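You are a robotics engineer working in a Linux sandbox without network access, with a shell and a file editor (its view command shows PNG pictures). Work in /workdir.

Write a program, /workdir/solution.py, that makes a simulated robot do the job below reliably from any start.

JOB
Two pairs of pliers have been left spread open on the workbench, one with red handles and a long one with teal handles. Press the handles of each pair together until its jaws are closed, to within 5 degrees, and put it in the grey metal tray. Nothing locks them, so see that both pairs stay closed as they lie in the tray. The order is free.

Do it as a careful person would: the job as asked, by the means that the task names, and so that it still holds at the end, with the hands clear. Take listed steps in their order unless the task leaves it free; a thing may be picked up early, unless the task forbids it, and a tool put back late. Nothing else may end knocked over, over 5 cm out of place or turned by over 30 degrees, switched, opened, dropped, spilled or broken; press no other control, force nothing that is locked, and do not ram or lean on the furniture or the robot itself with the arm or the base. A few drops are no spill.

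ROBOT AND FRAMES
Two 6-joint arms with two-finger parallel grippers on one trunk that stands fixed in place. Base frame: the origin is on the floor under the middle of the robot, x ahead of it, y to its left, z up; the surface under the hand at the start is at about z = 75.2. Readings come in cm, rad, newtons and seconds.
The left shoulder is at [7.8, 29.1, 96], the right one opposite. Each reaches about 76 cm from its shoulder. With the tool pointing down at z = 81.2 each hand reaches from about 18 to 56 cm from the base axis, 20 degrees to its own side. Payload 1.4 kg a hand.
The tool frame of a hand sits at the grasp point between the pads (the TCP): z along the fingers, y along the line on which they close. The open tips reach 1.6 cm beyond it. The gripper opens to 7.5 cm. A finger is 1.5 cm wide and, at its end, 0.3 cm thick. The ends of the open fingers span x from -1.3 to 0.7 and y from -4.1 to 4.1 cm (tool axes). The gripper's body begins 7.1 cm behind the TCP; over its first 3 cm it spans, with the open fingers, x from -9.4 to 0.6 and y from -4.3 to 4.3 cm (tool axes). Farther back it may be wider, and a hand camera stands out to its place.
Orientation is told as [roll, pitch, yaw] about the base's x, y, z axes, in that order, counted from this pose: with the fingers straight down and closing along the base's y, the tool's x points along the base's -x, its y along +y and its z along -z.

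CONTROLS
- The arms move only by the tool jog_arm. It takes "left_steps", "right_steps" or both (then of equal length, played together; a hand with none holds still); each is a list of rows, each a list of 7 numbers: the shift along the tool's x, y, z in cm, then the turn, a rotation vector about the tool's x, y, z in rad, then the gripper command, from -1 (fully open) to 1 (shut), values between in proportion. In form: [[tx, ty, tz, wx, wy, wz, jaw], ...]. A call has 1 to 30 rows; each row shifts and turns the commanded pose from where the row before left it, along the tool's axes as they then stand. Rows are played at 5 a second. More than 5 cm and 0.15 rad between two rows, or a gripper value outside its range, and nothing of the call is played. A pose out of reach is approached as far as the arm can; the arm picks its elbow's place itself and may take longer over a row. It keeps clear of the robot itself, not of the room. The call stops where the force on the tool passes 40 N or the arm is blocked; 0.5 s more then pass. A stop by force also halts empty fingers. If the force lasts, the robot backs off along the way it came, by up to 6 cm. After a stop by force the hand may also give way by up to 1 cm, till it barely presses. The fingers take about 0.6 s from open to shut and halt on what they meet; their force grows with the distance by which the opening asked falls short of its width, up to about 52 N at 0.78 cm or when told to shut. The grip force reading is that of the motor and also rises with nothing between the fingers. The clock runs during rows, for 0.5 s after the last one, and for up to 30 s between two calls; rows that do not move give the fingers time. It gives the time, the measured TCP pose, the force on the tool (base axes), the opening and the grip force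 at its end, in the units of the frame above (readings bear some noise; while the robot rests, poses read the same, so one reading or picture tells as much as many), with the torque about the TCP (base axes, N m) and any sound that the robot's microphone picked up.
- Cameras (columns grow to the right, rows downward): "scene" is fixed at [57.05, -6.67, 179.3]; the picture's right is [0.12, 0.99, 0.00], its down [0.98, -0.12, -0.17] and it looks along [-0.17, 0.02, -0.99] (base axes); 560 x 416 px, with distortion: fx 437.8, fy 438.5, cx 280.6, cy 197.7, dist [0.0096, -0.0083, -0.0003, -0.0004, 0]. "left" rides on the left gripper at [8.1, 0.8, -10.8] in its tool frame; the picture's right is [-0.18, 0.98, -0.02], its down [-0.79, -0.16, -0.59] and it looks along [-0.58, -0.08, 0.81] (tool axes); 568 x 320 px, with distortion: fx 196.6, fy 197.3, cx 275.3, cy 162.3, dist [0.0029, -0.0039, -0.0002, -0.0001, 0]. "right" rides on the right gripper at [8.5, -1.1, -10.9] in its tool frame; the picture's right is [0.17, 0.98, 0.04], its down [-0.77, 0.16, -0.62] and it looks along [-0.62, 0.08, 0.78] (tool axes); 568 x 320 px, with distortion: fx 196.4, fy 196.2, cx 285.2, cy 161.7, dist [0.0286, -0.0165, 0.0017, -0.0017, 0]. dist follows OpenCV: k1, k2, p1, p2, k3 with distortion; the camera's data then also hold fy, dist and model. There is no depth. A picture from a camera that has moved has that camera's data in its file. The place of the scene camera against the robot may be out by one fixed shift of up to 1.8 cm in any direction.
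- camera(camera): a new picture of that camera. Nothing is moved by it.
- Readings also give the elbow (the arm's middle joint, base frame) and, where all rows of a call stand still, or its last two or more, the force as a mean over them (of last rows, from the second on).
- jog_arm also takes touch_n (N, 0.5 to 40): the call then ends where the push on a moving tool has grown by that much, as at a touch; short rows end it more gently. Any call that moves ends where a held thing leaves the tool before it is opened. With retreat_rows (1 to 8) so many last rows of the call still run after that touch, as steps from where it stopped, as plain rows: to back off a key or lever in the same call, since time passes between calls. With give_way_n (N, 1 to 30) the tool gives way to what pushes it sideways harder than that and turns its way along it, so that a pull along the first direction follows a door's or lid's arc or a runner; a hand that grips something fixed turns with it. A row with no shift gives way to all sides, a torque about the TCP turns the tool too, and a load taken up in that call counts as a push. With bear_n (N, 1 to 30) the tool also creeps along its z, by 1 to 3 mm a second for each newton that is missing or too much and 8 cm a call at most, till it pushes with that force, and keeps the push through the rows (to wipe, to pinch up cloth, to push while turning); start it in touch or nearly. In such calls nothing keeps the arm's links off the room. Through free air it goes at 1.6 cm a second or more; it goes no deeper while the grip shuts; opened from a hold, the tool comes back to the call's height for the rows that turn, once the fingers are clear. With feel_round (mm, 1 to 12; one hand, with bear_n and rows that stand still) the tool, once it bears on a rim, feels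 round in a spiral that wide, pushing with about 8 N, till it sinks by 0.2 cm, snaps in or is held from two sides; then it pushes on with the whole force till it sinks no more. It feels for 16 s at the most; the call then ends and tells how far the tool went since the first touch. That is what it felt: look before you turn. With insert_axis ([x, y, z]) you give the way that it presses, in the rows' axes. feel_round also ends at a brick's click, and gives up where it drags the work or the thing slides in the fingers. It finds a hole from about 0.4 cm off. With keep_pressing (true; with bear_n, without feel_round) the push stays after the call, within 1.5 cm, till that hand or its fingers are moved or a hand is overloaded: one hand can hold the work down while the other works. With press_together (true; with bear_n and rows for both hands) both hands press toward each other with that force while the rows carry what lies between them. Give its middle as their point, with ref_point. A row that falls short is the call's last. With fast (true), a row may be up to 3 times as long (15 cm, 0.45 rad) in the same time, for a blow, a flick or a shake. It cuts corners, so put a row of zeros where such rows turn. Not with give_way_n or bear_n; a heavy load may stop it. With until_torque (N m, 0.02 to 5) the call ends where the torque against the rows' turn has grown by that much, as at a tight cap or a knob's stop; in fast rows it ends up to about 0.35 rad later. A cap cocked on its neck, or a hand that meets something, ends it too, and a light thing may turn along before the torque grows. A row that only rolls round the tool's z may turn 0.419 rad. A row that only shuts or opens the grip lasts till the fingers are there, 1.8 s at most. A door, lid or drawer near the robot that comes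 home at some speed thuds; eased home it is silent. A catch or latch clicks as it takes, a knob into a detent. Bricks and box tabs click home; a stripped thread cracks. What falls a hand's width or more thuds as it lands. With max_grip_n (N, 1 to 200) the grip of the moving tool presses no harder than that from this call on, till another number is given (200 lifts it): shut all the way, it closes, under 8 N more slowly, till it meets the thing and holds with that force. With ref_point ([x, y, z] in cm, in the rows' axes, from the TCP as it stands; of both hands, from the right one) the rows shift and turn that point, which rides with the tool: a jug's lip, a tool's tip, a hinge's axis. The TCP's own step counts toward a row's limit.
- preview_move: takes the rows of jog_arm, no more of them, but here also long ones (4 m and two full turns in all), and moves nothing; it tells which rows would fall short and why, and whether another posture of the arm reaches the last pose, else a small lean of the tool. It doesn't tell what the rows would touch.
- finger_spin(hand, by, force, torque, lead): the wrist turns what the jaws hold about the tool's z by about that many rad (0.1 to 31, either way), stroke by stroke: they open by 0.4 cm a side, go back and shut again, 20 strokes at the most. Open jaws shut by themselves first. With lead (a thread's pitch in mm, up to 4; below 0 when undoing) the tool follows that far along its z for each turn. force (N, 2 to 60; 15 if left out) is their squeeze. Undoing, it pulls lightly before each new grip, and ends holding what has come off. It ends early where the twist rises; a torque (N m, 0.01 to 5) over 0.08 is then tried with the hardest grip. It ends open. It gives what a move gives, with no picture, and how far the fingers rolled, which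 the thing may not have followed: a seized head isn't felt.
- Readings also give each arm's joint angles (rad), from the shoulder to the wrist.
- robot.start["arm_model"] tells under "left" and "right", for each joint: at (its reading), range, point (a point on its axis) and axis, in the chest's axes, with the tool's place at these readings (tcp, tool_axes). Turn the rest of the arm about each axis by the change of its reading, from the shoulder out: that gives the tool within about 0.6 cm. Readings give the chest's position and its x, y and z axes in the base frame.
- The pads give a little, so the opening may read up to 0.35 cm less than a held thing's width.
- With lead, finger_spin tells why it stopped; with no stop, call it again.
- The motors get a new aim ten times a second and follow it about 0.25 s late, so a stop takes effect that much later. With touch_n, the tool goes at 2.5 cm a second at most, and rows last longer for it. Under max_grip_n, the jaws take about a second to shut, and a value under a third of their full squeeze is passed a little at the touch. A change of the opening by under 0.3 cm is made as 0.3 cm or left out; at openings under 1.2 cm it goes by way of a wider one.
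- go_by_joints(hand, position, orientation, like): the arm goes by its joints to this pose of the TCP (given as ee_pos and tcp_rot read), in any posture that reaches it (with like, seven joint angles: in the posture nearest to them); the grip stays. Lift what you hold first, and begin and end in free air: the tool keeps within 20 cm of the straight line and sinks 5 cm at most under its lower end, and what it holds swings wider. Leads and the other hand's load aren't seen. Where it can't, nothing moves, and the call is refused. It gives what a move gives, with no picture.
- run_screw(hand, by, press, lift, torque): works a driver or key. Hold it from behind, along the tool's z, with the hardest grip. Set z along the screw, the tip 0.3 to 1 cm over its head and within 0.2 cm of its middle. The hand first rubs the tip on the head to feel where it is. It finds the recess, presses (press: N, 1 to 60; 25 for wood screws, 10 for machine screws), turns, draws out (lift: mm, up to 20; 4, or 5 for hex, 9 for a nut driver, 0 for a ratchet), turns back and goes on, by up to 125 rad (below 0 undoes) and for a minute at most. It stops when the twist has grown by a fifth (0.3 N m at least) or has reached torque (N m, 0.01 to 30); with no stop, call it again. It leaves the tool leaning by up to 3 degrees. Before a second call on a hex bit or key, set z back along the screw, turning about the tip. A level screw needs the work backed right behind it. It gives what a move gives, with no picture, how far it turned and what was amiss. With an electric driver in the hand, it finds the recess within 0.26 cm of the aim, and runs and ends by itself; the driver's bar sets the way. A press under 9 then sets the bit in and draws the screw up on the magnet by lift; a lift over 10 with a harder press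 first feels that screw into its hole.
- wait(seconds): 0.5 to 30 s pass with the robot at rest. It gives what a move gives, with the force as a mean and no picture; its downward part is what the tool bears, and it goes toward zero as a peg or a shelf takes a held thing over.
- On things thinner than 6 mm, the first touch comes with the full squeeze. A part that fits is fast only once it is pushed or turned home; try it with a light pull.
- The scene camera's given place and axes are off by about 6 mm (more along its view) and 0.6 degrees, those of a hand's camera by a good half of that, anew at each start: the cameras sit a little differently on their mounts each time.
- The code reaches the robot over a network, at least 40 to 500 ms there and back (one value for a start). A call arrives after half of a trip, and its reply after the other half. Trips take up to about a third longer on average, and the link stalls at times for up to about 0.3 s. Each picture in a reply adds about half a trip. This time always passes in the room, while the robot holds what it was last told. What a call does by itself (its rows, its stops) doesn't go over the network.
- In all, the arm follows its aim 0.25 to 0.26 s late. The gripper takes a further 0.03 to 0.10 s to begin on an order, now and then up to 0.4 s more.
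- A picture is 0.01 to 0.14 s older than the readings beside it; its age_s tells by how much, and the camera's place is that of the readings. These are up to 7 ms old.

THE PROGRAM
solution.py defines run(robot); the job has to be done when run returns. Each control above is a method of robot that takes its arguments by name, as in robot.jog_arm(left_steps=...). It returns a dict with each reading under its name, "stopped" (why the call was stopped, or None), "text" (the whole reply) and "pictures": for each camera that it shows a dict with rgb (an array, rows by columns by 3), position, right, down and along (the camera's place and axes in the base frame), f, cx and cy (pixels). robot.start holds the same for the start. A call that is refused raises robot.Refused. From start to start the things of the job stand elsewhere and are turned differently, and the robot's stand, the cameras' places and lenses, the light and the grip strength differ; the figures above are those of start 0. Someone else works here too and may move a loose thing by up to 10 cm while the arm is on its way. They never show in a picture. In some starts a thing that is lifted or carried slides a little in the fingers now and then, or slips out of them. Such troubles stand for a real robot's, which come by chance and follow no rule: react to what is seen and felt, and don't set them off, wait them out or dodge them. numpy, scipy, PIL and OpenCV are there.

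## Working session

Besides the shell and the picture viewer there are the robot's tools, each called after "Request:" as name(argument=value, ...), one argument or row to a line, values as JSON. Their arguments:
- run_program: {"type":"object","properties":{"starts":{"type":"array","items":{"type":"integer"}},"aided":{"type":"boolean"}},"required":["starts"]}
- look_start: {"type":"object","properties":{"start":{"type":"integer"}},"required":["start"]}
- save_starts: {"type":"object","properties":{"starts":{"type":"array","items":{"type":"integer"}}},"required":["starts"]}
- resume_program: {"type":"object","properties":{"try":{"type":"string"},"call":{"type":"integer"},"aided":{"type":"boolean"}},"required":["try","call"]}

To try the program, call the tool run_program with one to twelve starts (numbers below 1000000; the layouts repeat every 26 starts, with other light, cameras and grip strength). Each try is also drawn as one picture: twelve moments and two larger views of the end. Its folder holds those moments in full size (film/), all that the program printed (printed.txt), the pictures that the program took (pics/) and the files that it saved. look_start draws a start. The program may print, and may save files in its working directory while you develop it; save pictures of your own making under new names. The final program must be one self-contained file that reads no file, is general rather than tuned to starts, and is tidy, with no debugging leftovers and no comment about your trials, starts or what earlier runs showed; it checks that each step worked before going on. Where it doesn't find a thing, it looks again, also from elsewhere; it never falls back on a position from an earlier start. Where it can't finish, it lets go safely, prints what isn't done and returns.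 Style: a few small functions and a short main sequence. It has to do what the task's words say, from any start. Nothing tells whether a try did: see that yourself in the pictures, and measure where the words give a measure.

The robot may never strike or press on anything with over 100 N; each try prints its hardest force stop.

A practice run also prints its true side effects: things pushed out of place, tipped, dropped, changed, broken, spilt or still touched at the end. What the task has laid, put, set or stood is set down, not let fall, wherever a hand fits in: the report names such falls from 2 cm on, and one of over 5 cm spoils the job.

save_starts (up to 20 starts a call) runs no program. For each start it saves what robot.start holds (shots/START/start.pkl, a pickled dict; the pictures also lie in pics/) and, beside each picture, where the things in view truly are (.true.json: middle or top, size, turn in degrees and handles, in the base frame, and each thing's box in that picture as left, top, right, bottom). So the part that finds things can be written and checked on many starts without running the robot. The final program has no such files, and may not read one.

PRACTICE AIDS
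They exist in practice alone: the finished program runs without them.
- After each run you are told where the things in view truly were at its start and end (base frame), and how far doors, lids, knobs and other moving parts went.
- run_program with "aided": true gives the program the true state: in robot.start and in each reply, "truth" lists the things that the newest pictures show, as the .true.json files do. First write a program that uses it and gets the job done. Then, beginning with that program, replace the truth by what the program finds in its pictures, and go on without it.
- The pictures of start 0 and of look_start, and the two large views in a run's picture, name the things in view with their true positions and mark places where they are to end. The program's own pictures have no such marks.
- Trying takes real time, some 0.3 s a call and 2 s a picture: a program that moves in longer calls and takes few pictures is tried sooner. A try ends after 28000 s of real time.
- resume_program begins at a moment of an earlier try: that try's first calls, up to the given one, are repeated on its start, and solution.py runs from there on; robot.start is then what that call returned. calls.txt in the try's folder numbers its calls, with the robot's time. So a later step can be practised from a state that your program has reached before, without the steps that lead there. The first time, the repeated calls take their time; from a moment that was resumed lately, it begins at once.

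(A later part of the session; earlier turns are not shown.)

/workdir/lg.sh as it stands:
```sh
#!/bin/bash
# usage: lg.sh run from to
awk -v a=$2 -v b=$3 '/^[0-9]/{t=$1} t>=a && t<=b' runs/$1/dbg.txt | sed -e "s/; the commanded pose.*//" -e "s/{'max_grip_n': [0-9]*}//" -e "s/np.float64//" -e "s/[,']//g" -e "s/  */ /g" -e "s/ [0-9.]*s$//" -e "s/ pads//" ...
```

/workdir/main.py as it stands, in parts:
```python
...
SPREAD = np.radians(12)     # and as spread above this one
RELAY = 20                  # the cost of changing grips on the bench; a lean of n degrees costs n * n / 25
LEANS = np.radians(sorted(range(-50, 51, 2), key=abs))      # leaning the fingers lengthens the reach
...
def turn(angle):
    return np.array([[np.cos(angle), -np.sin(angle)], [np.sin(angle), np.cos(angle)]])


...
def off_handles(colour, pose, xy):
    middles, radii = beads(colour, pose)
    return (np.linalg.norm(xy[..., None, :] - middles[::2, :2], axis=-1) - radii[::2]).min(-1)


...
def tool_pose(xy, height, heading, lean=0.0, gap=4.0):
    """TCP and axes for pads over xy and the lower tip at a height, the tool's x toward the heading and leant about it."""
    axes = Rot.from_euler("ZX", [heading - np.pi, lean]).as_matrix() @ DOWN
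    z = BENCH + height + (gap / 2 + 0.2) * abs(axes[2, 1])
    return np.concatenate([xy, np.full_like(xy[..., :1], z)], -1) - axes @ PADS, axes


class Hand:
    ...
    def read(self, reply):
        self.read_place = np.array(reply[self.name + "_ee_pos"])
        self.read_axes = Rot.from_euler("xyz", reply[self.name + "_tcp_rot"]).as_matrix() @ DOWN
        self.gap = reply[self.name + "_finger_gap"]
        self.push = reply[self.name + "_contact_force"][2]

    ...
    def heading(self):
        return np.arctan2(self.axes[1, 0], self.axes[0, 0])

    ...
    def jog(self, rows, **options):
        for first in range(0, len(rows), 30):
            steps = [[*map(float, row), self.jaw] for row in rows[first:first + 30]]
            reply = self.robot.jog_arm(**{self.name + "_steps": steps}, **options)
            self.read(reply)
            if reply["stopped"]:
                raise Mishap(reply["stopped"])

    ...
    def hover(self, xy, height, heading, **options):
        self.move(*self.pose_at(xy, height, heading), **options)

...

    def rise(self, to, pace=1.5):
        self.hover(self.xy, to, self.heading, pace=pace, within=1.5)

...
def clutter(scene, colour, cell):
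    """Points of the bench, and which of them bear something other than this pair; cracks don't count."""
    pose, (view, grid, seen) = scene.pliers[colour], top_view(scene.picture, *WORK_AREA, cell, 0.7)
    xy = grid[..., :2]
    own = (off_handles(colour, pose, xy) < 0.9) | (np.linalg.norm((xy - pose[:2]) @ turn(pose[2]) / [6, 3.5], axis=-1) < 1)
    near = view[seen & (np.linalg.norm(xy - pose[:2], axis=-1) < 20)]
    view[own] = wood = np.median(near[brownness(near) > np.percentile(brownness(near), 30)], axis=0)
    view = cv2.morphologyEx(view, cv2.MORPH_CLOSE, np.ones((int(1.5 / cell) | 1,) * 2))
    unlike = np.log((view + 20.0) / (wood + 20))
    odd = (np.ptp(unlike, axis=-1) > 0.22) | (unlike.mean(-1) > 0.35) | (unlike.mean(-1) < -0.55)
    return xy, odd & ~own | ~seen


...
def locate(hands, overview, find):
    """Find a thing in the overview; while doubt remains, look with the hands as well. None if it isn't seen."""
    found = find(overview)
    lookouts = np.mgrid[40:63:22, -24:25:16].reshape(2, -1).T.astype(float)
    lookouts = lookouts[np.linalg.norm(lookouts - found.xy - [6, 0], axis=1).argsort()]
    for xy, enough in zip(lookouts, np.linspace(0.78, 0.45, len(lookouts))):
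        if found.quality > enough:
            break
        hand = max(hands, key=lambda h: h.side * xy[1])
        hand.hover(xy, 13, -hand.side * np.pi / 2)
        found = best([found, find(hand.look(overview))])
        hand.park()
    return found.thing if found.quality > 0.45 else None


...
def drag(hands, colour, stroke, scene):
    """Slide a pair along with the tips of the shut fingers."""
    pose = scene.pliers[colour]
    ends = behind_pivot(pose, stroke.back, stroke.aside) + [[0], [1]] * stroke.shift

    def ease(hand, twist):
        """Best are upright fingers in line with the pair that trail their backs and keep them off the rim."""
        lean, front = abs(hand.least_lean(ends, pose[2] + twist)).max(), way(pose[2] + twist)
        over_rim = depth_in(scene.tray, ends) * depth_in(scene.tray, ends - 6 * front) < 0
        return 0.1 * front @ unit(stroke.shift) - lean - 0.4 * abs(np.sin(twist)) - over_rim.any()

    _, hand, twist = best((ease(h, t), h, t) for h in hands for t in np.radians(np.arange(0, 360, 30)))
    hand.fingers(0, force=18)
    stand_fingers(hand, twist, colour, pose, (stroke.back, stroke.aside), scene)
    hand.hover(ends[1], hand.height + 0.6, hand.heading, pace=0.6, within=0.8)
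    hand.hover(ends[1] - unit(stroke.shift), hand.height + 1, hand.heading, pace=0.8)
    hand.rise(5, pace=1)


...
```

View /workdir/m1.png

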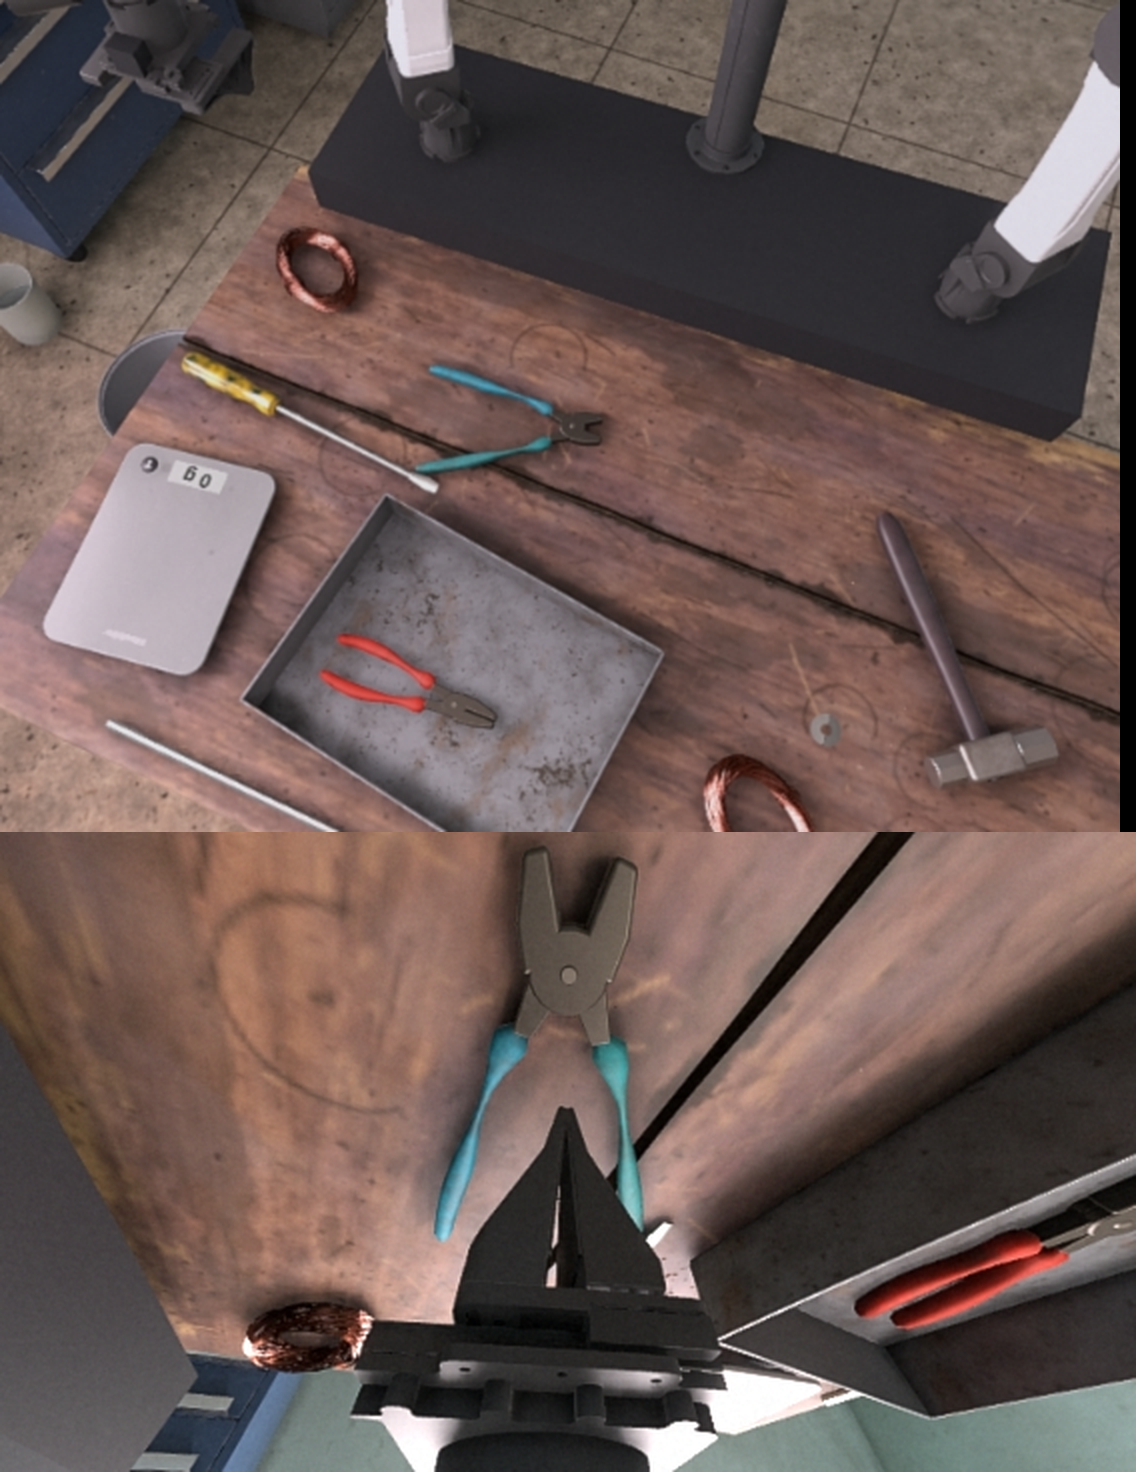

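```bash
cd /workdir && for d in runs/01[3-8]_*; do if grep -q "_stroke Stroke" $d/dbg.txt 2>/dev/null; then echo "== $d"; ./lg.sh $(basename $d) 0 999 | grep -v "pose_error\|PIC\| fit" | grep -A11 "_stroke Stroke" | grep "Stroke\| h [01]\.\|Looking" | cut -c1-140; fi; done | head -150
```

```text
== runs/016_start22
 freeing_stroke Stroke(back=5.3 aside=0 shift=([-4.34 11.19]))
206.9 R 20 [35.84 -3.04] h 0.11 [-70.1 0. -5.2] gap 0.0 0.1 F [0.6 -8.7 9.6] 
209.0 R 6 [33.15 2.06] h 0.17 [-66.5 0.9 3.4] gap 0.0 0.0 F [-0.9 -3.2 3.4] 
211.0 R 5 [33.7 1.28] h 0.05 [-67.3 -0.3 3.6] gap 0.0 0.0 F [-3.9 -1.8 2.6] 
212.5 R 3 [33.99 0.68] h 0.03 [-67.7 -0.5 1.7] gap 0.0 0.0 F [-1.4 0.2 1.5] 
214.0 R 3 [35.09 -2.4 ] h 0.25 [-68.6 -0.8 -3.2] gap 0.0 0.1 F [2.7 3.6 -1.4] 
== runs/016_start38
 freeing_stroke Stroke(back=5.3 aside=0 shift=([-1.28 7.9 ]))
137.2 L 5 [ 32.03 -11.1 ] h 0.28 [-81.1 0.2 -0.2] gap 0.0 0.0 F [-2.0 2.8 4.3] 
138.3 L 2 [ 32.03 -11.1 ] h 0.26 [-80.9 0.1 -0.3] gap 0.0 0.0 F [3.0 -5.6 6.8] 
141.9 L 14 [31.74 -7.79] h 0.39 [-80.9 1.4 -9.5] gap 0.0 0.2 F [1.7 -7.1 3.8] 
144.2 L 8 [29.79 -0.53] h 0.20 [-80.4 -1.4 5.5] gap 0.0 0.1 F [1.9 -5.4 2.2] 
145.9 L 5 [29.79 -0.78] h 0.20 [-80.6 -1.3 5. ] gap 0.0 0.0 F [0.4 -0.3 0.6] 
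147.4 L 4 [29.98 -1.42] h 0.20 [-80.8 -0.7 3.8] gap 0.0 0.0 F [-1.5 4.0 0.0] 
>>> Looking again: the L hand did not get to its place.
== runs/016_start45
 freeing_stroke Stroke(back=5.3 aside=0 shift=([-3.05 7.4 ]))
165.1 R 5 [ 37.57 -18.03] h 0.02 [-67.9 -0. 0. ] gap 0.0 0.0 F [-3.1 0.1 5.8] 
166.1 R 2 [ 37.57 -17.98] h 0.02 [-67.7 0.1 0.1] gap 0.0 0.0 F [-0.8 -0.9 9.2] 
169.5 R 14 [ 36.4 -14.11] h 0.01 [-69.6 1. -6.7] gap 0.0 0.4 F [2.3 -11.1 10.3] 
171.5 R 7 [32.69 -7.5 ] h 0.16 [-65.6 -0.8 5.6] gap 0.0 0.0 F [-0.4 -3.7 0.7] 
173.3 R 6 [33.53 -8.95] h 0.08 [-66.9 -0.6 3.5] gap 0.0 0.0 F [2.0 4.3 -2.4] 
174.5 R 3 [ 34.47 -11.17] h 0.02 [-68. -0.5 -0.9] gap 0.0 0.2 F [-1.9 0.6 -0.3] 
175.4 R 2 [ 34.91 -11.88] h 0.81 [-68.2 -0.2 -1.2] gap 0.0 0.2 F [0.9 2.3 -2.3] 
== runs/016_start47
 closing_stroke Stroke(back=8.5 aside=(-5.522036006262914) shift=([-4.97 0.56]))
218.1 R 5 [ 65.9 -22.56] h 0.80 [-98.3 13.5 0.3] gap 0.08 0.0 F [-2.6 -0.7 3.4] 
 closing_stroke Stroke(back=5.5 aside=(-4.904608600779738) shift=([-4.96 0.61]))
258.3 R 2 [ 64.97 -23.89] h 1.91 [-98.3 14. -0.2] gap 0.0 37.9 F [9.1 0.7 0.6] 
259.2 R 1 [ 64.88 -24.09] h 1.85 [-98.2 13.8 -0.2] gap 0.0 37.4 F [5.5 1.1 -0.9] 
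260.2 R 1 [ 64.71 -24.02] h 1.59 [-98. 13.5 -0.3] gap 0.0 37.5 F [-8.1 -0.7 0.2] 
261.1 R 1 [ 64.75 -24.01] h 1.77 [-97.9 13.6 -0.2] gap 0.0 37.2 F [-1.8 -0.3 -0.9] 
262.7 R 4 [ 65.36 -23.8 ] h 1.02 [-97.9 15.2 0.4] gap 0.0 37.2 F [-6.1 -0.7 1.8] 
== runs/017_start1041
 freeing_stroke Stroke(back=5.3 aside=0 shift=([-1.43 4.79]))
164.2 R 5 [ 32.85 -10.93] h 0.18 [-73.1 -0. -0.1] gap 0.02 0.1 F [1.1 -1.1 6.9] 
165.3 R 2 [ 32.87 -10.97] h 0.14 [-73.1 -0.1 0.1] gap 0.02 0.1 F [-0.5 -1.2 11.8] 
167.8 R 9 [ 32.59 -10.66] h 0.26 [-75.7 -0.2 -8.6] gap 0.02 0.1 F [0.7 -13.3 13.9] 
170.2 R 8 [29.96 -2.77] h 0.44 [-71. 0.2 7.3] gap 0.0 0.0 F [-0.9 -3.5 1.8] 
172.0 R 6 [30.8 -4.92] h 0.32 [-72.3 -0.5 2.5] gap 0.02 0.1 F [0.5 1.8 -1.4] 
173.3 R 3 [31.51 -6.53] h 0.68 [-73.2 -0. -0.8] gap 0.02 0.1 F [1.2 1.9 -1.5] 
174.5 R 2 [31.83 -7.2 ] h 1.54 [-73.4 0.2 -0.4] gap 0.02 0.1 F [5.1 3.9 -4.6] 
== runs/017_start1044
 freeing_stroke Stroke(back=5.3 aside=0 shift=([-2.08 4.55]))
92.5 R 5 [ 36.3 -16.55] h 0.27 [-65.3 -0. 0.1] gap 0.1 0.1 F [-3.5 -1.9 7.2] 
93.6 R 2 [ 36.28 -16.5 ] h 0.24 [-65.3 -0. 0.1] gap 0.07 0.1 F [-3.0 -1.8 10.9] 
96.5 R 9 [ 35.64 -14.6 ] h 0.38 [-66.5 0.3 -5.9] gap 0.0 45.2 F [2.5 -6.8 9.2] 
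98.2 R 5 [ 33.23 -10.22] h 0.44 [-64.2 0.8 4. ] gap 0.0 44.6 F [1.0 -2.3 3.4] 
99.6 R 4 [ 33.27 -10.82] h 0.41 [-64.9 -0.4 3. ] gap 0.0 45.2 F [-1.4 0.6 0.4] 
100.9 R 3 [ 33.73 -11.9 ] h 0.40 [-65.4 -0.9 0.3] gap 0.0 45.5 F [1.9 1.0 -1.5] 
102.2 R 3 [ 34.3 -13.54] h 1.12 [-65.6 -1.2 -0.9] gap 0.0 45.2 F [-1.2 -0.4 -1.5] 
== runs/017_start1046
 freeing_stroke Stroke(back=5.3 aside=0 shift=([-2.69 4.22]))
179.0 R 9 [ 36.76 -12.11] h 0.17 [-59.1 0.1 -8.4] gap 0.0 0.7 F [5.1 -9.2 9.6] 
181.1 R 7 [32.39 -5.64] h 0.26 [-55.9 0. 6.6] gap 0.0 0.1 F [-1.2 -3.7 2.5] 
183.1 R 6 [32.95 -6.76] h 0.13 [-56.2 -0.5 4.1] gap 0.0 0.0 F [-3.0 1.6 1.2] 
184.6 R 4 [34.71 -9.55] h 0.20 [-57.9 -0.4 -2.3] gap 0.0 0.0 F [0.9 0.9 -2.6] 
185.8 R 2 [34.69 -9.55] h 1.01 [-58.1 -0.3 -0.8] gap 0.0 0.0 F [-3.2 -0.5 -0.9] 
== runs/017_start1052
 Ring_stroke Stroke(back=5.0 aside=0 shift=([-0.69 4.95]))
160.5 R 1 [ 63.96 -13.55] h 1.51 [-89.3 13.2 -0. ] gap 0.0 0.0 F [11.5 2.3 -1.2] 
161.6 R 1 [ 64.15 -13.59] h 1.71 [-89.8 13.5 -0. ] gap 0.0 0.1 F [-7.7 -3.2 -0.4] 
162.8 R 1 [ 64.23 -13.55] h 1.80 [-89.5 13.7 0.1] gap 0.0 0.1 F [3.3 0.5 -1.2] 
165.8 R 5 [ 64.88 -13.65] h 1.19 [-89.4 13.8 0. ] gap 0.0 0.1 F [-14.6 -3.1 1.4] 
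167.3 R 3 [ 64.54 -13.44] h 0.26 [-89.4 12.7 0.1] gap 0.0 0.5 F [-0.1 -2.0 2.8] 
168.6 R 2 [ 64.5 -13.44] h 0.17 [-89.4 12.7 0.1] gap 0.0 0.1 F [-3.2 -1.4 3.8] 
171.4 R 9 [63.53 -9.09] h 0.26 [-89.6 13.7 -0.8] gap 0.0 0.0 F [-10.9 -5.8 2.5] 
 freeing_stroke Stroke(back=5.3 aside=0 shift=([-1.24 7.9 ]))
205.3 L 2 [32.58 -9.21] h 1.88 [-81.5 -0.1 0.7] gap 0.0 0.0 F [-1.7 1.7 1.5] 
206.5 L 1 [32.6 -9.24] h 1.65 [-81.4 -0.3 0.5] gap 0.0 0.1 F [-3.5 5.5 2.0] 
207.9 L 1 [32.7 -9.17] h 1.66 [-81.2 -0.3 0.4] gap 0.0 0.0 F [6.1 -11.9 -1.2] 
209.0 L 1 [32.67 -9.09] h 1.81 [-81.2 -0.3 0.5] gap 0.0 0.0 F [4.2 -7.4 -1.9] 
210.7 L 4 [ 33.22 -10.11] h 1.24 [-81.2 0.7 -2.1] gap 0.0 0.1 F [0.7 -2.4 1.8] 
217.5 L 14 [32.1 -4.47] h 0.02 [-81.7 0.7 -5.7] gap 0.0 0.0 F [2.6 -7.1 2.1] 
== runs/018_start1
 freeing_stroke Stroke(back=5.3 aside=0 shift=([-1.35 4.81]))
341.9 R 5 [ 32.62 -10.96] h 0.57 [-73.9 0.1 0.1] gap 0.03 0.1 F [-3.4 -2.4 8.7] 
342.9 R 2 [ 32.61 -10.96] h 0.53 [-73.8 -0. 0.7] gap 0.03 0.1 F [-1.9 -2.5 14.5] 
345.4 R 9 [ 32.35 -10.65] h 0.66 [-75.9 -0.1 -8.8] gap 0.01 0.1 F [0.1 -14.5 17.4] 
>>> Looking again: stopped in row 8 (R hand): the force on the tool passed its limit at 40 N (the readings are from after the stop)
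 freeing_stroke Stroke(back=5.3 aside=0 shift=([-1.36 4.81]))
370.6 R 5 [ 32.49 -11. ] h 0.64 [-74. -0.3 0.2] gap 0.0 0.1 F [-1.7 -4.1 10.1] 
371.7 R 2 [ 32.51 -11.01] h 0.59 [-74. -0.2 0.2] gap 0.0 0.1 F [-1.1 -3.4 18.4] 
374.2 R 9 [ 32.27 -10.74] h 0.70 [-76.1 -0.5 -9.2] gap 0.0 0.1 F [-0.1 -14.1 19.5] 
>>> Looking again: stopped in row 8 (R hand): the force on the tool passed its limit at 45 N (the readings are from after the stop)
== runs/018_start16
 freeing_stroke Stroke(back=5.3 aside=0 shift=([-1.18 9.93]))
284.9 R 5 [ 31.76 -15.54] h 0.08 [96.8 -0. 0.2] gap 0.02 0.0 F [-2.8 -0.5 6.6] 
286.2 R 2 [ 31.75 -15.55] h 0.05 [96.7 -0. 0.2] gap 0.02 0.0 F [-1.9 -0.5 10.9] 
290.3 R 17 [30.47 -8.38] h 0.25 [96. 1. 5.3] gap 0.0 0.1 F [-1.2 -6.5 3.9] 
291.9 R 5 [30.15 -7.03] h 0.22 [96.3 1.2 2.9] gap 0.0 0.0 F [0.6 -5.1 4.5] 
293.2 R 3 [30.06 -5.2 ] h 0.26 [96.4 0.8 -1.2] gap 0.0 0.1 F [3.4 -1.8 2.5] 
294.6 R 3 [30.65 -4.16] h 0.70 [97.2 -1.2 -4.6] gap 0.02 0.2 F [2.2 3.1 -1.0] 
```

```bash
cd /workdir && cp main.py main_v3.py && python3 - <<'EOF'
s=open('main.py').read()
s=s.replace('''    def rise(self, to, pace=1.5):
''','''    def lighten(self):
        """Take the weight off fingertips that have touched down, so that they slide."""
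        floor = self.height
        for _ in range(7):
            if self.push < 1 or self.height > floor + 0.15:
                break
            self.jog([np.r_[self.read_axes.T @ [0, 0, 0.35], 0, 0, 0]])

    def rise(self, to, pace=1.5):
''')
s=s.replace('''    hand.hover(ends[1], hand.height + 0.6, hand.heading, pace=0.6, within=0.8)
''','''    hand.lighten()
    hand.hover(ends[1], hand.height, hand.heading, pace=0.6, within=0.8)
''')
s=s.replace('''np.linspace(0.78, 0.45, len(lookouts))''','''np.linspace(0.78, CREDIBLE, len(lookouts))''')
s=s.replace('''found.quality > 0.45 else None''','''found.quality > CREDIBLE else None''')
s=s.replace('''RELAY = 20 ''','''CREDIBLE = 0.55             # a find of lesser quality counts as none
RELAY = 20 ''')
s=s.replace('''    """TCP and axes for pads over xy and the lower tip at a height, the tool's x toward the heading and leant about it."""
''','''    """TCP and axes for pads over xy, the lower tip at a height, and a lean about the tool's x, its heading."""
''')
s=s.replace('''    own = (off_handles(colour, pose, xy) < 0.9) | (np.linalg.norm((xy - pose[:2]) @ turn(pose[2]) / [6, 3.5], axis=-1) < 1)
''','''    head = np.linalg.norm((xy - pose[:2]) @ turn(pose[2]) / [6, 3.5], axis=-1) < 1
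    own = head | (off_handles(colour, pose, xy) < 0.9)
''')
open('main.py','w').write(s)
EOF
awk 'length>120' main.py; cat mk.sh; cat main.py dbg.py > solution.py; python3 -c "import solution"; cat dbg.py
```

```text
mk () 
{ 
    cat main.py dbg.py > solution.py;
    sed "s/SCENARIOS/$1/" har.py >> solution.py
}


# ---- debug wrappers
import time as _t, pickle as _p
np.set_printoptions(precision=2,suppress=True,linewidth=220)
_OUT=[]
def _pr(*a): _OUT.append(' '.join(str(x) for x in a))
def _w(name,show):
    f=globals()[name]
    def g(*a,**k):
        t=_t.process_time(); r=f(*a,**k); (r is None and 'stroke' in name) or _pr('  ',name,show(a,r),'%.1fs'%(_t.process_time()-t)); return r
    globals()[name]=g
_ps=lambda p: None if p is None else np.r_[p[:2],np.degrees(p[2:])]
_w('find_tray',lambda a,r:(r.xy,round(np.degrees(r.thing.angle),1),r.thing.half,round(float(r.quality),2)))
_w('find_pliers',lambda a,r:(_ps(r.thing),round(float(r.quality),2)))
_w('pose_error',lambda a,r:None if r is None else np.r_[r[:3],np.degrees(r[3:])])
_w('plan',lambda a,r:(a[1],r[0].name,round(r[1]),round(float(r[2].cost),1),r[2].xy,round(np.degrees(r[2].yaw))))
_w('freeing_stroke',lambda a,r:r);_w('righting_stroke',lambda a,r:r);_w('closing_stroke',lambda a,r:r)
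STROKES={globals()[f.__name__]:n for f,n in STROKES.items()}
_w('camera_shift',lambda a,r:r);_w('tray_unmoved',lambda a,r:r)
_fit=fit_pliers
def fit_pliers(pic,c,pose,*a,**k):
    r=_fit(pic,c,pose,*a,**k)
    if pic['position'][2]<105:_pr('   fit',c,round(float(r[0]),2),_ps(r[1]))
    return r
_jog=Hand.jog
def _j(s,rows,**k):
    r=_jog(s,rows,**k)
    _pr(s.last['t'],s.name,len(rows),'pads',s.xy,'h %.2f'%s.height,'eul',Rot.from_matrix(s.axes@DOWN).as_euler('ZXY',degrees=True).round(1),'gap',s.gap,s.last[s.name+'_gripper_force'],'F',s.last[s.name+'_contact_force'],k or '',r or '',[l for l in s.last['text'].split('\n') if 'sound' in l or 'reach' in l] or '')
    return r
Hand.jog=_j
_rd=Hand.read
def _r(s,reply): s.last=reply;_rd(s,reply)
Hand.read=_r
_run=run
class _R:
    def __init__(s,r): s.r=r
    def __getattr__(s,k): return getattr(s.r,k)
    def camera(s,**k):
        r=s.r.camera(**k)
        _pr('   PIC',k['camera'],*[(t['name'][:4],t.get('pivot') or t['centre'],t.get('now',t.get('yaw')),t.get('tilt','')) for t in r.get('truth',[]) if 'pliers' in t['name']])
        return r
_print=print
def print(*a): _print(a[0][:90]);_pr('>>>',*a)
def run(robot):
    try:_run(_R(robot))
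    finally: open('dbg.txt','w').write('\n'.join(_OUT)+'\n')
```

Request:
run_program(
  starts=[1,38,45,1041,1046],
  aided=true,
)

```text
start 1: the program ran to its end; ended at 269 s after 152 calls; force stops 0; side effects: none; picture: runs/019_start1/film.png
truly, at the start (base frame, cm): combination pliers handle middle [35.6, 16.8, 76.2], turned to 32.0 degrees (shut 0.0, open 32.0); combination pliers middle [31.7, 15.0, 76.2], turned 98.0 degrees; copper scrap tray top [61.4, -5.8, 75.7], turned 81.0 degrees; long pliers handle middle [35.7, -10.1, 76.2], turned to 32.0 degrees (shut 0.0, open 32.0); long pliers middle [31.2, -12.3, 76.2], turned 91.0 degrees; bent washer's raised half middle [52.6, 28.3, 75.7], turned to 0.0 degrees (shut 0.0, open 30.0); bent washer middle [52.6, 29.6, 75.7], turned 91.0 degrees; long screwdriver middle [41.4, -32.3, 76.5], turned 83.0 degrees; tied copper hank middle [22.8, -40.9, 76.6], turned 58.0 degrees; steel hammer middle [40.3, 37.0, 76.8], turned 34.0 degrees; copper scrap tray middle [61.4, -5.8, 78.2], turned 81.0 degrees; tied copper hank middle [63.0, 25.2, 76.6], turned 55.0 degrees
truly, at the end (base frame, cm): combination pliers handle middle [63.3, -10.2, 76.5], turned to -0.0 degrees (shut 0.0, open 32.0); combination pliers middle [61.5, -10.4, 76.5], turned 90.0 degrees; copper scrap tray top [61.4, -5.8, 75.7], turned 81.0 degrees; long pliers handle middle [56.6, -6.0, 76.5], turned to 0.0 degrees (shut 0.0, open 32.0); long pliers middle [55.4, -6.7, 76.5], turned 91.0 degrees; tied copper hank middle [22.8, -40.9, 76.6], turned 58.0 degrees; long screwdriver middle [41.4, -32.3, 76.5], turned 83.0 degrees; steel hammer middle [40.3, 37.0, 76.8], turned 34.0 degrees; scrap scale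 tare button middle [52.2, -45.7, 77.4], slid to -0.0 (shut 0.0, open 0.2)
truly, parts that move: combination pliers handle turns from 0 (shut) to 32 (open) degrees: 32 at the start, -0 to 32 on the way, -0 at the end; long pliers handle turns from 0 (shut) to 32 (open) degrees: 32 at the start, -0 to 32 on the way, 0 at the end; bent washer's raised half turns from 0 (shut) to 30 (open) degrees: 0 at the start, 0 to 0 on the way, 0 at the end; scrap scale tare button slides from 0 (shut) to 2 (open) mm: -0 at the start, -0 to -0 on the way, -0 at the end
Both pairs of pliers lie closed in the tray.

start 38: the program ran to its end; ended at 356 s after 174 calls; force stops 0; side effects: none; picture: runs/019_start38/film.png
truly, at the start (base frame, cm): combination pliers handle middle [38.6, 18.0, 75.3], turned to 32.0 degrees (shut 0.0, open 32.0); combination pliers middle [34.4, 17.3, 75.3], turned 81.0 degrees; copper scrap tray top [60.5, -6.4, 74.9], turned 83.0 degrees; long pliers handle middle [34.3, -10.0, 75.3], turned to 32.0 degrees (shut 0.0, open 32.0); long pliers middle [29.6, -11.6, 75.3], turned 83.0 degrees; tied copper hank middle [61.2, 23.3, 75.8], turned 99.0 degrees; copper scrap tray middle [60.5, -6.4, 77.5], turned 83.0 degrees; bent washer's raised half middle [57.3, 34.8, 74.8], turned to 0.0 degrees (shut 0.0, open 30.0); bent washer middle [56.5, 36.0, 74.8], turned 123.0 degrees; long screwdriver middle [40.8, -32.0, 75.5], turned 105.0 degrees; steel hammer middle [46.6, 41.1, 76.0], turned 59.0 degrees; tied copper hank middle [19.3, -40.4, 75.8], turned 64.0 degrees; scrap scale tare button middle [52.1, -44.3, 76.5], slid to -0.0 (shut 0.0, open 0.2)
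truly, at the end (base frame, cm): combination pliers handle middle [64.2, -12.7, 75.6], turned to 0.0 degrees (shut 0.0, open 32.0); combination pliers middle [62.5, -12.9, 75.6], turned 92.0 degrees; copper scrap tray top [60.5, -6.4, 74.9], turned 83.0 degrees; long pliers handle middle [56.6, -10.1, 75.6], turned to 0.0 degrees (shut 0.0, open 32.0); long pliers middle [55.4, -10.8, 75.6], turned 93.0 degrees; tied copper hank middle [19.3, -40.4, 75.8], turned 64.0 degrees; long screwdriver middle [40.8, -32.0, 75.5], turned 105.0 degrees; scrap scale tare button middle [52.1, -44.3, 76.5], slid to -0.0 (shut 0.0, open 0.2); steel hammer middle [46.6, 41.1, 76.0], turned 59.0 degrees
truly, parts that move: combination pliers handle turns from 0 (shut) to 32 (open) degrees: 32 at the start, -0 to 32 on the way, 0 at the end; long pliers handle turns from 0 (shut) to 32 (open) degrees: 32 at the start, -0 to 32 on the way, 0 at the end; bent washer's raised half turns from 0 (shut) to 30 (open) degrees: 0 at the start, 0 to 0 on the way, 0 at the end; scrap scale tare button slides from 0 (shut) to 2 (open) mm: -0 at the start, -0 to -0 on the way, -0 at the end
Looking again: the red pliers are no longer where they were.
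Both pairs of pliers lie closed in the tray.

start 45: the program ran to its end; ended at 190 s after 110 calls; force stops 0; side effects: none; picture: runs/019_start45/film.png
truly, at the start (base frame, cm): combination pliers handle middle [38.1, 10.3, 75.8], turned to 32.0 degrees (shut 0.0, open 32.0); combination pliers middle [34.7, 7.7, 75.8], turned 110.0 degrees; copper scrap tray top [69.7, -12.1, 75.3], turned 93.0 degrees; long pliers handle middle [41.7, -18.0, 75.8], turned to 32.0 degrees (shut 0.0, open 32.0); long pliers middle [37.4, -20.5, 75.8], turned 96.0 degrees; bent washer's raised half middle [49.9, 26.2, 75.3], turned to 0.0 degrees (shut 0.0, open 30.0); bent washer middle [49.8, 27.6, 75.3], turned 96.0 degrees; steel hammer middle [40.4, 28.0, 76.5], turned 85.0 degrees; tied copper hank middle [35.9, -50.3, 76.2], turned 53.0 degrees; long screwdriver middle [50.4, -40.1, 76.1], turned 115.0 degrees; tied copper hank middle [64.4, 18.1, 76.2], turned 72.0 degrees; copper scrap tray middle [69.7, -12.1, 77.8], turned 93.0 degrees
truly, at the end (base frame, cm): combination pliers handle middle [72.3, -19.1, 76.1], turned to 0.0 degrees (shut 0.0, open 32.0); combination pliers middle [70.5, -19.3, 76.1], turned 92.0 degrees; copper scrap tray top [69.7, -12.1, 75.3], turned 93.0 degrees; long pliers handle middle [65.7, -14.5, 76.1], turned to -0.0 degrees (shut 0.0, open 32.0); long pliers middle [64.5, -15.2, 76.1], turned 92.0 degrees; tied copper hank middle [35.9, -50.3, 76.2], turned 53.0 degrees; steel hammer middle [40.4, 28.0, 76.5], turned 85.0 degrees; long screwdriver middle [50.4, -40.1, 76.1], turned 115.0 degrees
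truly, parts that move: combination pliers handle turns from 0 (shut) to 32 (open) degrees: 32 at the start, -0 to 32 on the way, 0 at the end; long pliers handle turns from 0 (shut) to 32 (open) degrees: 32 at the start, -0 to 32 on the way, -0 at the end; bent washer's raised half turns from 0 (shut) to 30 (open) degrees: 0 at the start, 0 to 0 on the way, 0 at the end; scrap scale tare button slides from 0 (shut) to 2 (open) mm: -0 at the start, -0 to -0 on the way, -0 at the end
Looking again: the teal pliers are no longer where they were.
Both pairs of pliers lie closed in the tray.

start 1041: the program ran to its end; ended at 243 s after 134 calls; force stops 0; side effects: none; picture: runs/019_start1041/film.png
truly, at the start (base frame, cm): combination pliers handle middle [35.6, 16.8, 76.2], turned to 32.0 degrees (shut 0.0, open 32.0); combination pliers middle [31.7, 15.0, 76.2], turned 98.0 degrees; copper scrap tray top [61.4, -5.8, 75.7], turned 81.0 degrees; long pliers handle middle [35.7, -10.1, 76.2], turned to 32.0 degrees (shut 0.0, open 32.0); long pliers middle [31.2, -12.3, 76.2], turned 91.0 degrees; bent washer's raised half middle [52.6, 28.3, 75.7], turned to 0.0 degrees (shut 0.0, open 30.0); bent washer middle [52.6, 29.6, 75.7], turned 91.0 degrees; steel hammer middle [40.3, 37.0, 76.8], turned 34.0 degrees; tied copper hank middle [22.8, -40.9, 76.6], turned 58.0 degrees; long screwdriver middle [41.4, -32.3, 76.5], turned 83.0 degrees; tied copper hank middle [63.0, 25.2, 76.6], turned 55.0 degrees; copper scrap tray middle [61.4, -5.8, 78.2], turned 81.0 degrees; scrap scale tare button middle [52.2, -45.7, 77.4], slid to -0.0 (shut 0.0, open 0.2); scrap scale middle [60.1, -39.3, 76.3], turned -84.0 degrees
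truly, at the end (base frame, cm): combination pliers handle middle [63.3, -10.2, 76.5], turned to -0.0 degrees (shut 0.0, open 32.0); combination pliers middle [61.5, -10.4, 76.5], turned 91.0 degrees; copper scrap tray top [61.4, -5.8, 75.7], turned 81.0 degrees; long pliers handle middle [56.1, -5.9, 76.5], turned to -0.0 degrees (shut 0.0, open 32.0); long pliers middle [54.9, -6.6, 76.5], turned 91.0 degrees; tied copper hank middle [22.8, -40.9, 76.6], turned 58.0 degrees; long screwdriver middle [41.4, -32.3, 76.5], turned 83.0 degrees; steel hammer middle [40.3, 37.0, 76.8], turned 34.0 degrees; scrap scale tare button middle [52.2, -45.7, 77.4], slid to -0.0 (shut 0.0, open 0.2)
truly, parts that move: combination pliers handle turns from 0 (shut) to 32 (open) degrees: 32 at the start, -0 to 32 on the way, -0 at the end; long pliers handle turns from 0 (shut) to 32 (open) degrees: 32 at the start, -0 to 32 on the way, -0 at the end; bent washer's raised half turns from 0 (shut) to 30 (open) degrees: 0 at the start, 0 to 0 on the way, 0 at the end; scrap scale tare button slides from 0 (shut) to 2 (open) mm: -0 at the start, -0 to -0 on the way, -0 at the end
Both pairs of pliers lie closed in the tray.

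start 1046: the program ran to its end; ended at 222 s after 114 calls; force stops 0; side effects: none; picture: runs/019_start1046/film.png
truly, at the start (base frame, cm): 
truly, at the end (base frame, cm): 
truly, parts that move: combination pliers handle turns from 0 (shut) to 32 (open) degrees: 32 at the start, 0 to 32 on the way, 0 at the end; long pliers handle turns from 0 (shut) to 32 (open) degrees: 32 at the start, -0 to 32 on the way, 0.3 at the end; scrap scale tare button slides from 0 (shut) to 2 (open) mm: -0 at the start, -0 to -0 on the way, -0 at the end; bent washer's raised half turns from 0 (shut) to 30 (open) degrees: 0 at the start, 0 to 0 on the way, 0 at the end
Looking again: the teal pliers are no longer where they were.
Both pairs of pliers lie closed in the tray.
```

```bash
cd /workdir && for d in runs/019_*; do echo "== $d"; ./lg.sh $(basename $d) 0 999 | grep -v "pose_error\|PIC\| fit" | awk '/_stroke Stroke/{p=1} p&&(/Stroke| h -?[01]\.|Looking|find_pliers/){print} / plan /{p=0}' | cut -c1-120; done
```

```text
== runs/019_start1
 freeing_stroke Stroke(back=5.3 aside=0 shift=([-1.35 4.81]))
121.9 R 5 [ 32.53 -11.03] h 0.59 [-74. 0. 0.3] gap 0.03 0.1 F [-0.8 -1.3 9.3] 
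123.0 R 2 [ 32.52 -11.01] h 0.56 [-73.9 -0.1 0.9] gap 0.03 0.0 F [-2.8 -3.9 16.0] 
123.9 R 1 [ 32.51 -11. ] h 0.59 [-73.9 -0.1 1. ] gap 0.03 0.1 F [-3.0 -4.6 12.7] 
124.8 R 1 [ 32.52 -11.02] h 0.59 [-73.9 -0.1 1. ] gap 0.03 0.0 F [-1.1 -2.3 13.5] 
125.7 R 1 [ 32.53 -11.02] h 0.61 [-73.9 -0.1 1. ] gap 0.03 0.1 F [-0.6 -2.2 11.3] 
126.6 R 1 [ 32.53 -11.02] h 0.63 [-73.9 -0.1 1. ] gap 0.03 0.1 F [-0.5 -1.6 8.0] 
127.5 R 1 [ 32.5 -11. ] h 0.65 [-74.1 -0.1 1. ] gap 0.03 0.0 F [1.0 -1.1 3.8] 
128.4 R 1 [ 32.49 -11. ] h 0.66 [-74.2 -0.2 1. ] gap 0.01 0.1 F [1.7 0.5 1.3] 
129.2 R 1 [ 32.44 -11.04] h 0.68 [-74.3 -0.2 0.6] gap 0.03 0.2 F [-0.7 -1.8 -0.5] 
131.8 R 9 [31.21 -6.75] h 0.99 [-74.5 -0.1 -0.8] gap 0.01 0.0 F [0.8 -2.5 1.4] 
132.8 R 2 [31.24 -6.94] h 1.15 [-74.3 -0.4 -0.6] gap 0.01 0.1 F [1.2 2.0 -1.9] 
 find_pliers (([62.3 -7.2 89.2 -0.04]) 0.94)
 find_pliers (([ 30.74 -5.22 107.07 32.38]) 0.93)
 freeing_stroke Stroke(back=5.3 aside=0 shift=([-1.47 4.78]))
156.6 R 5 [ 32.32 -10.24] h 0.61 [-72.2 0.1 0. ] gap 0.03 0.0 F [-1.3 -1.8 9.8] 
157.7 R 2 [ 32.32 -10.24] h 0.55 [-72.3 -0.1 0.6] gap 0.03 0.1 F [-4.7 -5.0 18.8] 
158.5 R 1 [ 32.31 -10.23] h 0.58 [-72.3 -0.1 0.6] gap 0.03 0.1 F [-3.0 -4.1 14.6] 
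159.4 R 1 [ 32.32 -10.23] h 0.59 [-72.3 -0.1 0.6] gap 0.03 0.0 F [-4.0 -3.7 11.8] 
160.3 R 1 [ 32.32 -10.23] h 0.61 [-72.3 -0.1 0.6] gap 0.03 0.0 F [-1.9 -3.1 9.7] 
161.2 R 1 [ 32.32 -10.23] h 0.63 [-72.3 -0.1 0.6] gap 0.03 0.0 F [-0.9 -2.4 8.0] 
162.1 R 1 [ 32.32 -10.23] h 0.65 [-72.3 -0.1 0.6] gap 0.03 0.0 F [-0.6 -1.6 5.3] 
163.0 R 1 [ 32.32 -10.22] h 0.65 [-72.4 -0.2 0.5] gap 0.03 0.1 F [-0.6 -2.5 2.3] 
163.8 R 1 [ 32.31 -10.24] h 0.67 [-72.6 -0.1 0.6] gap 0.03 0.2 F [2.6 0.7 -0.8] 
166.3 R 9 [30.66 -6.03] h 0.94 [-72.6 -0.4 -0.8] gap 0.01 0.0 F [-1.8 -4.1 1.4] 
167.4 R 2 [30.74 -6.26] h 1.09 [-72.8 -0.7 -0.6] gap 0.01 0.1 F [-1.2 0.7 -4.2] 
 find_pliers (([62.29 -7.21 89.25 -0.04]) 0.95)
 find_pliers (([ 30.12 -4.26 109.39 31.93]) 0.94)
 freeing_stroke Stroke(back=5.3 aside=0 shift=([-1.66 4.72]))
191.5 R 5 [31.93 -9.26] h 0.62 [-70.2 -0.2 0.1] gap 0.0 0.0 F [-2.0 -2.1 9.5] 
192.6 R 2 [31.94 -9.26] h 0.58 [-70.4 -0.1 0.4] gap 0.0 0.0 F [0.4 -2.7 17.3] 
193.5 R 1 [31.95 -9.27] h 0.59 [-70.3 -0.1 0.5] gap 0.0 0.1 F [0.3 -1.1 14.5] 
194.3 R 1 [31.94 -9.25] h 0.61 [-70.3 0.1 0.5] gap 0.0 0.1 F [2.1 -1.6 14.0] 
195.2 R 1 [31.95 -9.26] h 0.63 [-70.3 0.1 0.5] gap 0.0 0.1 F [2.2 0.2 9.8] 
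196.1 R 1 [31.94 -9.25] h 0.65 [-70.3 0.1 0.5] gap 0.0 0.1 F [3.1 0.0 8.0] 
197.0 R 1 [31.96 -9.27] h 0.65 [-70.4 0.4 0.6] gap 0.0 0.0 F [4.1 -0.5 4.4] 
197.9 R 1 [31.96 -9.27] h 0.66 [-70.4 0.4 0.6] gap 0.0 0.1 F [2.9 0.0 1.4] 
198.8 R 1 [31.95 -9.28] h 0.67 [-70.4 0.4 0.6] gap 0.0 0.0 F [4.4 0.4 -0.6] 
201.3 R 9 [30.1 -5.03] h 0.81 [-70.7 -0.2 -1.4] gap 0.0 0.0 F [-2.9 -6.0 1.4] 
202.4 R 2 [30.22 -5.16] h 1.03 [-70.6 -0.6 -0.2] gap 0.0 0.1 F [3.1 2.4 -2.5] 
 find_pliers (([62.3 -7.2 89.21 -0.04]) 0.94)
 find_pliers (([ 29.56 -3.47 111.29 31.82]) 0.95)
== runs/019_start1041
 freeing_stroke Stroke(back=5.3 aside=0 shift=([-1.44 4.79]))
126.0 R 5 [ 32.95 -10.96] h 0.17 [-73.1 0.1 0.2] gap 0.1 0.2 F [0.5 -2.3 9.0] 
127.1 R 2 [ 32.95 -10.96] h 0.15 [-73.2 0.1 0.2] gap 0.1 0.1 F [0.5 -1.9 10.9] 
128.0 R 1 [ 32.95 -10.96] h 0.17 [-73.2 0.1 0.2] gap 0.1 0.0 F [1.1 -1.5 8.5] 
128.9 R 1 [ 32.95 -10.96] h 0.18 [-73.2 0.1 0.2] gap 0.1 0.1 F [1.7 0.1 7.1] 
129.8 R 1 [ 32.95 -10.96] h 0.21 [-73.2 0.1 0.2] gap 0.1 0.0 F [4.5 -0.3 3.3] 
130.7 R 1 [ 32.94 -10.98] h 0.21 [-73.2 0.1 0.2] gap 0.1 0.0 F [1.6 -0.5 1.8] 
131.7 R 1 [ 32.92 -11.01] h 0.25 [-73.3 -0. 0.2] gap 0.1 0.0 F [0.6 1.0 -1.4] 
134.1 R 9 [31.1 -6.73] h 0.60 [-73.7 -0.3 -0.3] gap 0.08 0.1 F [-2.5 -4.3 2.2] 
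135.2 R 2 [31.24 -6.81] h 1.02 [-73.5 -0.9 -0.5] gap 0.1 0.0 F [3.4 1.7 -3.0] 
 find_pliers (([62.15 -6.52 90.91 -0.34]) 0.95)
 find_pliers (([ 30.59 -4.68 109.37 31.82]) 0.91)
 freeing_stroke Stroke(back=5.3 aside=0 shift=([-1.66 4.72]))
159.6 R 5 [32.32 -9.7 ] h 0.18 [-70.3 -0.1 0.1] gap 0.0 0.0 F [-2.8 -2.5 7.1] 
160.7 R 2 [32.35 -9.82] h 0.15 [-70.4 -0.1 0.3] gap 0.0 0.1 F [-2.2 -2.6 11.0] 
161.6 R 1 [32.34 -9.8 ] h 0.17 [-70.4 -0.1 0.3] gap 0.0 0.1 F [-2.7 -1.7 8.9] 
162.5 R 1 [32.36 -9.82] h 0.19 [-70.4 -0.1 0.3] gap 0.0 0.0 F [-1.7 -1.3 6.4] 
163.4 R 1 [32.32 -9.78] h 0.20 [-70.4 -0.1 0.3] gap 0.0 0.1 F [-2.3 -1.9 4.9] 
164.3 R 1 [32.34 -9.78] h 0.21 [-70.4 -0.1 0.3] gap 0.0 0.1 F [-0.1 -0.2 2.8] 
165.2 R 1 [32.29 -9.78] h 0.24 [-70.4 -0.2 0.3] gap 0.0 0.2 F [0.5 -0.5 -0.3] 
167.7 R 9 [30.5 -5.44] h 0.55 [-70.5 -0.1 -0.2] gap 0.0 0.0 F [-1.8 -4.3 2.1] 
168.9 R 2 [30.83 -5.74] h 0.94 [-70.3 -0.6 -0.4] gap 0.0 0.1 F [1.4 2.8 -2.2] 
 find_pliers (([62.14 -6.51 90.96 -0.32]) 0.95)
 find_pliers (([ 30.07 -3.71 110.89 31.56]) 0.91)
== runs/019_start1046
 freeing_stroke Stroke(back=5.3 aside=0 shift=([-2.69 4.22]))
>>> Looking again: the teal pliers are no longer where they were.
 find_pliers (([65.51 -6.33 90.5 -0.34]) 0.96)
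 find_pliers (([37.02 0.14 95.07 25.59]) 0.97)
== runs/019_start38
 freeing_stroke Stroke(back=5.3 aside=0 shift=([-1.28 7.9 ]))
246.1 L 5 [ 31.98 -11.01] h 0.29 [-80.8 0.2 -0.3] gap 0.0 0.1 F [-1.1 1.2 6.2] 
247.2 L 2 [ 31.95 -11.02] h 0.27 [-80.8 0.2 -0.3] gap 0.0 0.1 F [-0.4 1.5 6.3] 
248.1 L 1 [ 31.95 -11.03] h 0.30 [-80.8 0.2 -0.3] gap 0.0 0.1 F [-0.6 0.4 4.8] 
249.1 L 1 [ 31.93 -11.03] h 0.31 [-81. 0.2 -0.3] gap 0.0 0.1 F [-1.4 2.5 3.8] 
249.9 L 1 [ 31.92 -11.07] h 0.30 [-81. 0.2 -0.3] gap 0.0 0.1 F [-0.5 0.9 2.6] 
250.9 L 1 [ 31.95 -11.04] h 0.32 [-80.8 0.1 -0.3] gap 0.0 0.1 F [-0.1 0.9 1.6] 
251.8 L 1 [ 31.93 -11.02] h 0.35 [-80.8 0.1 -0.2] gap 0.0 0.0 F [0.3 0.7 1.7] 
252.8 L 1 [ 31.84 -10.8 ] h 0.70 [-80.9 -0.3 0.4] gap 0.0 0.1 F [-3.9 7.2 1.1] 
256.3 L 14 [30.57 -4.09] h 0.29 [-81.2 -0.2 -1.2] gap 0.0 0.1 F [2.3 -6.8 -0.4] 
257.5 L 2 [30.38 -2.77] h 0.39 [-80.8 -0.7 0.3] gap 0.0 0.0 F [1.6 -3.9 -0.4] 
258.8 L 3 [30.86 -3.44] h 1.89 [-80.6 0.2 0.8] gap 0.0 0.1 F [-0.8 2.4 -0.2] 
 find_pliers (([63.81 -9.81 92.35 -0.1 ]) 0.7)
 find_pliers (([63.94 -9.88 92.08 0.16]) 0.93)
 find_pliers (([ 29.69 -0.98 104.07 31.92]) 0.92)
== runs/019_start45
 freeing_stroke Stroke(back=5.3 aside=0 shift=([-3.05 7.4 ]))
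>>> Looking again: the teal pliers are no longer where they were.
 find_pliers (([ 69.68 -14.31 92.72 -0.36]) 0.83)
 find_pliers (([ 36.82 -17.16 130.4 28.78]) 0.94)
 freeing_stroke Stroke(back=5.3 aside=0 shift=([-7.78 9.14]))
111.9 R 1 [ 40.14 -21.27] h 1.93 [-49.9 -0.4 0.3] gap 0.07 0.1 F [-0.1 -1.0 2.0] 
112.7 R 1 [ 40.23 -21.21] h 1.94 [-49.7 -0.1 0.2] gap 0.07 0.0 F [2.2 -0.4 -0.9] 
114.1 R 4 [ 40.63 -21.16] h 0.02 [-49.7 0.5 -0.2] gap 0.07 0.1 F [0.2 -0.1 2.1] 
115.0 R 2 [ 40.66 -21.15] h -0.00 [-49.7 0.6 -0.3] gap 0.07 0.0 F [2.4 -1.3 6.0] 
115.8 R 1 [ 40.66 -21.21] h 0.02 [-49.7 0.5 -0.3] gap 0.07 0.0 F [0.1 -1.1 3.0] 
116.6 R 1 [ 40.64 -21.21] h 0.02 [-49.7 0.5 -0.2] gap 0.07 0.1 F [0.6 -0.5 3.2] 
117.4 R 1 [ 40.59 -21.15] h 0.03 [-49.7 0.3 -0.2] gap 0.07 0.1 F [-1.7 -1.2 1.9] 
118.1 R 1 [ 40.11 -21.22] h 0.15 [-49.7 -0.6 0.4] gap 0.07 0.1 F [-5.2 -1.6 0.9] 
122.7 R 20 [ 32.92 -12.37] h 0.06 [-49.7 -0.1 -1.1] gap 0.04 0.1 F [7.5 0.2 -0.5] 
123.7 R 2 [ 32.54 -12.43] h 0.63 [-49.7 -0.5 0.4] gap 0.04 0.1 F [0.3 -0.1 -2.5] 
 find_pliers (([ 69.69 -14.33 92.67 -0.34]) 0.83)
 find_pliers (([ 30.92 -10.43 135.56 28.66]) 0.96)
```

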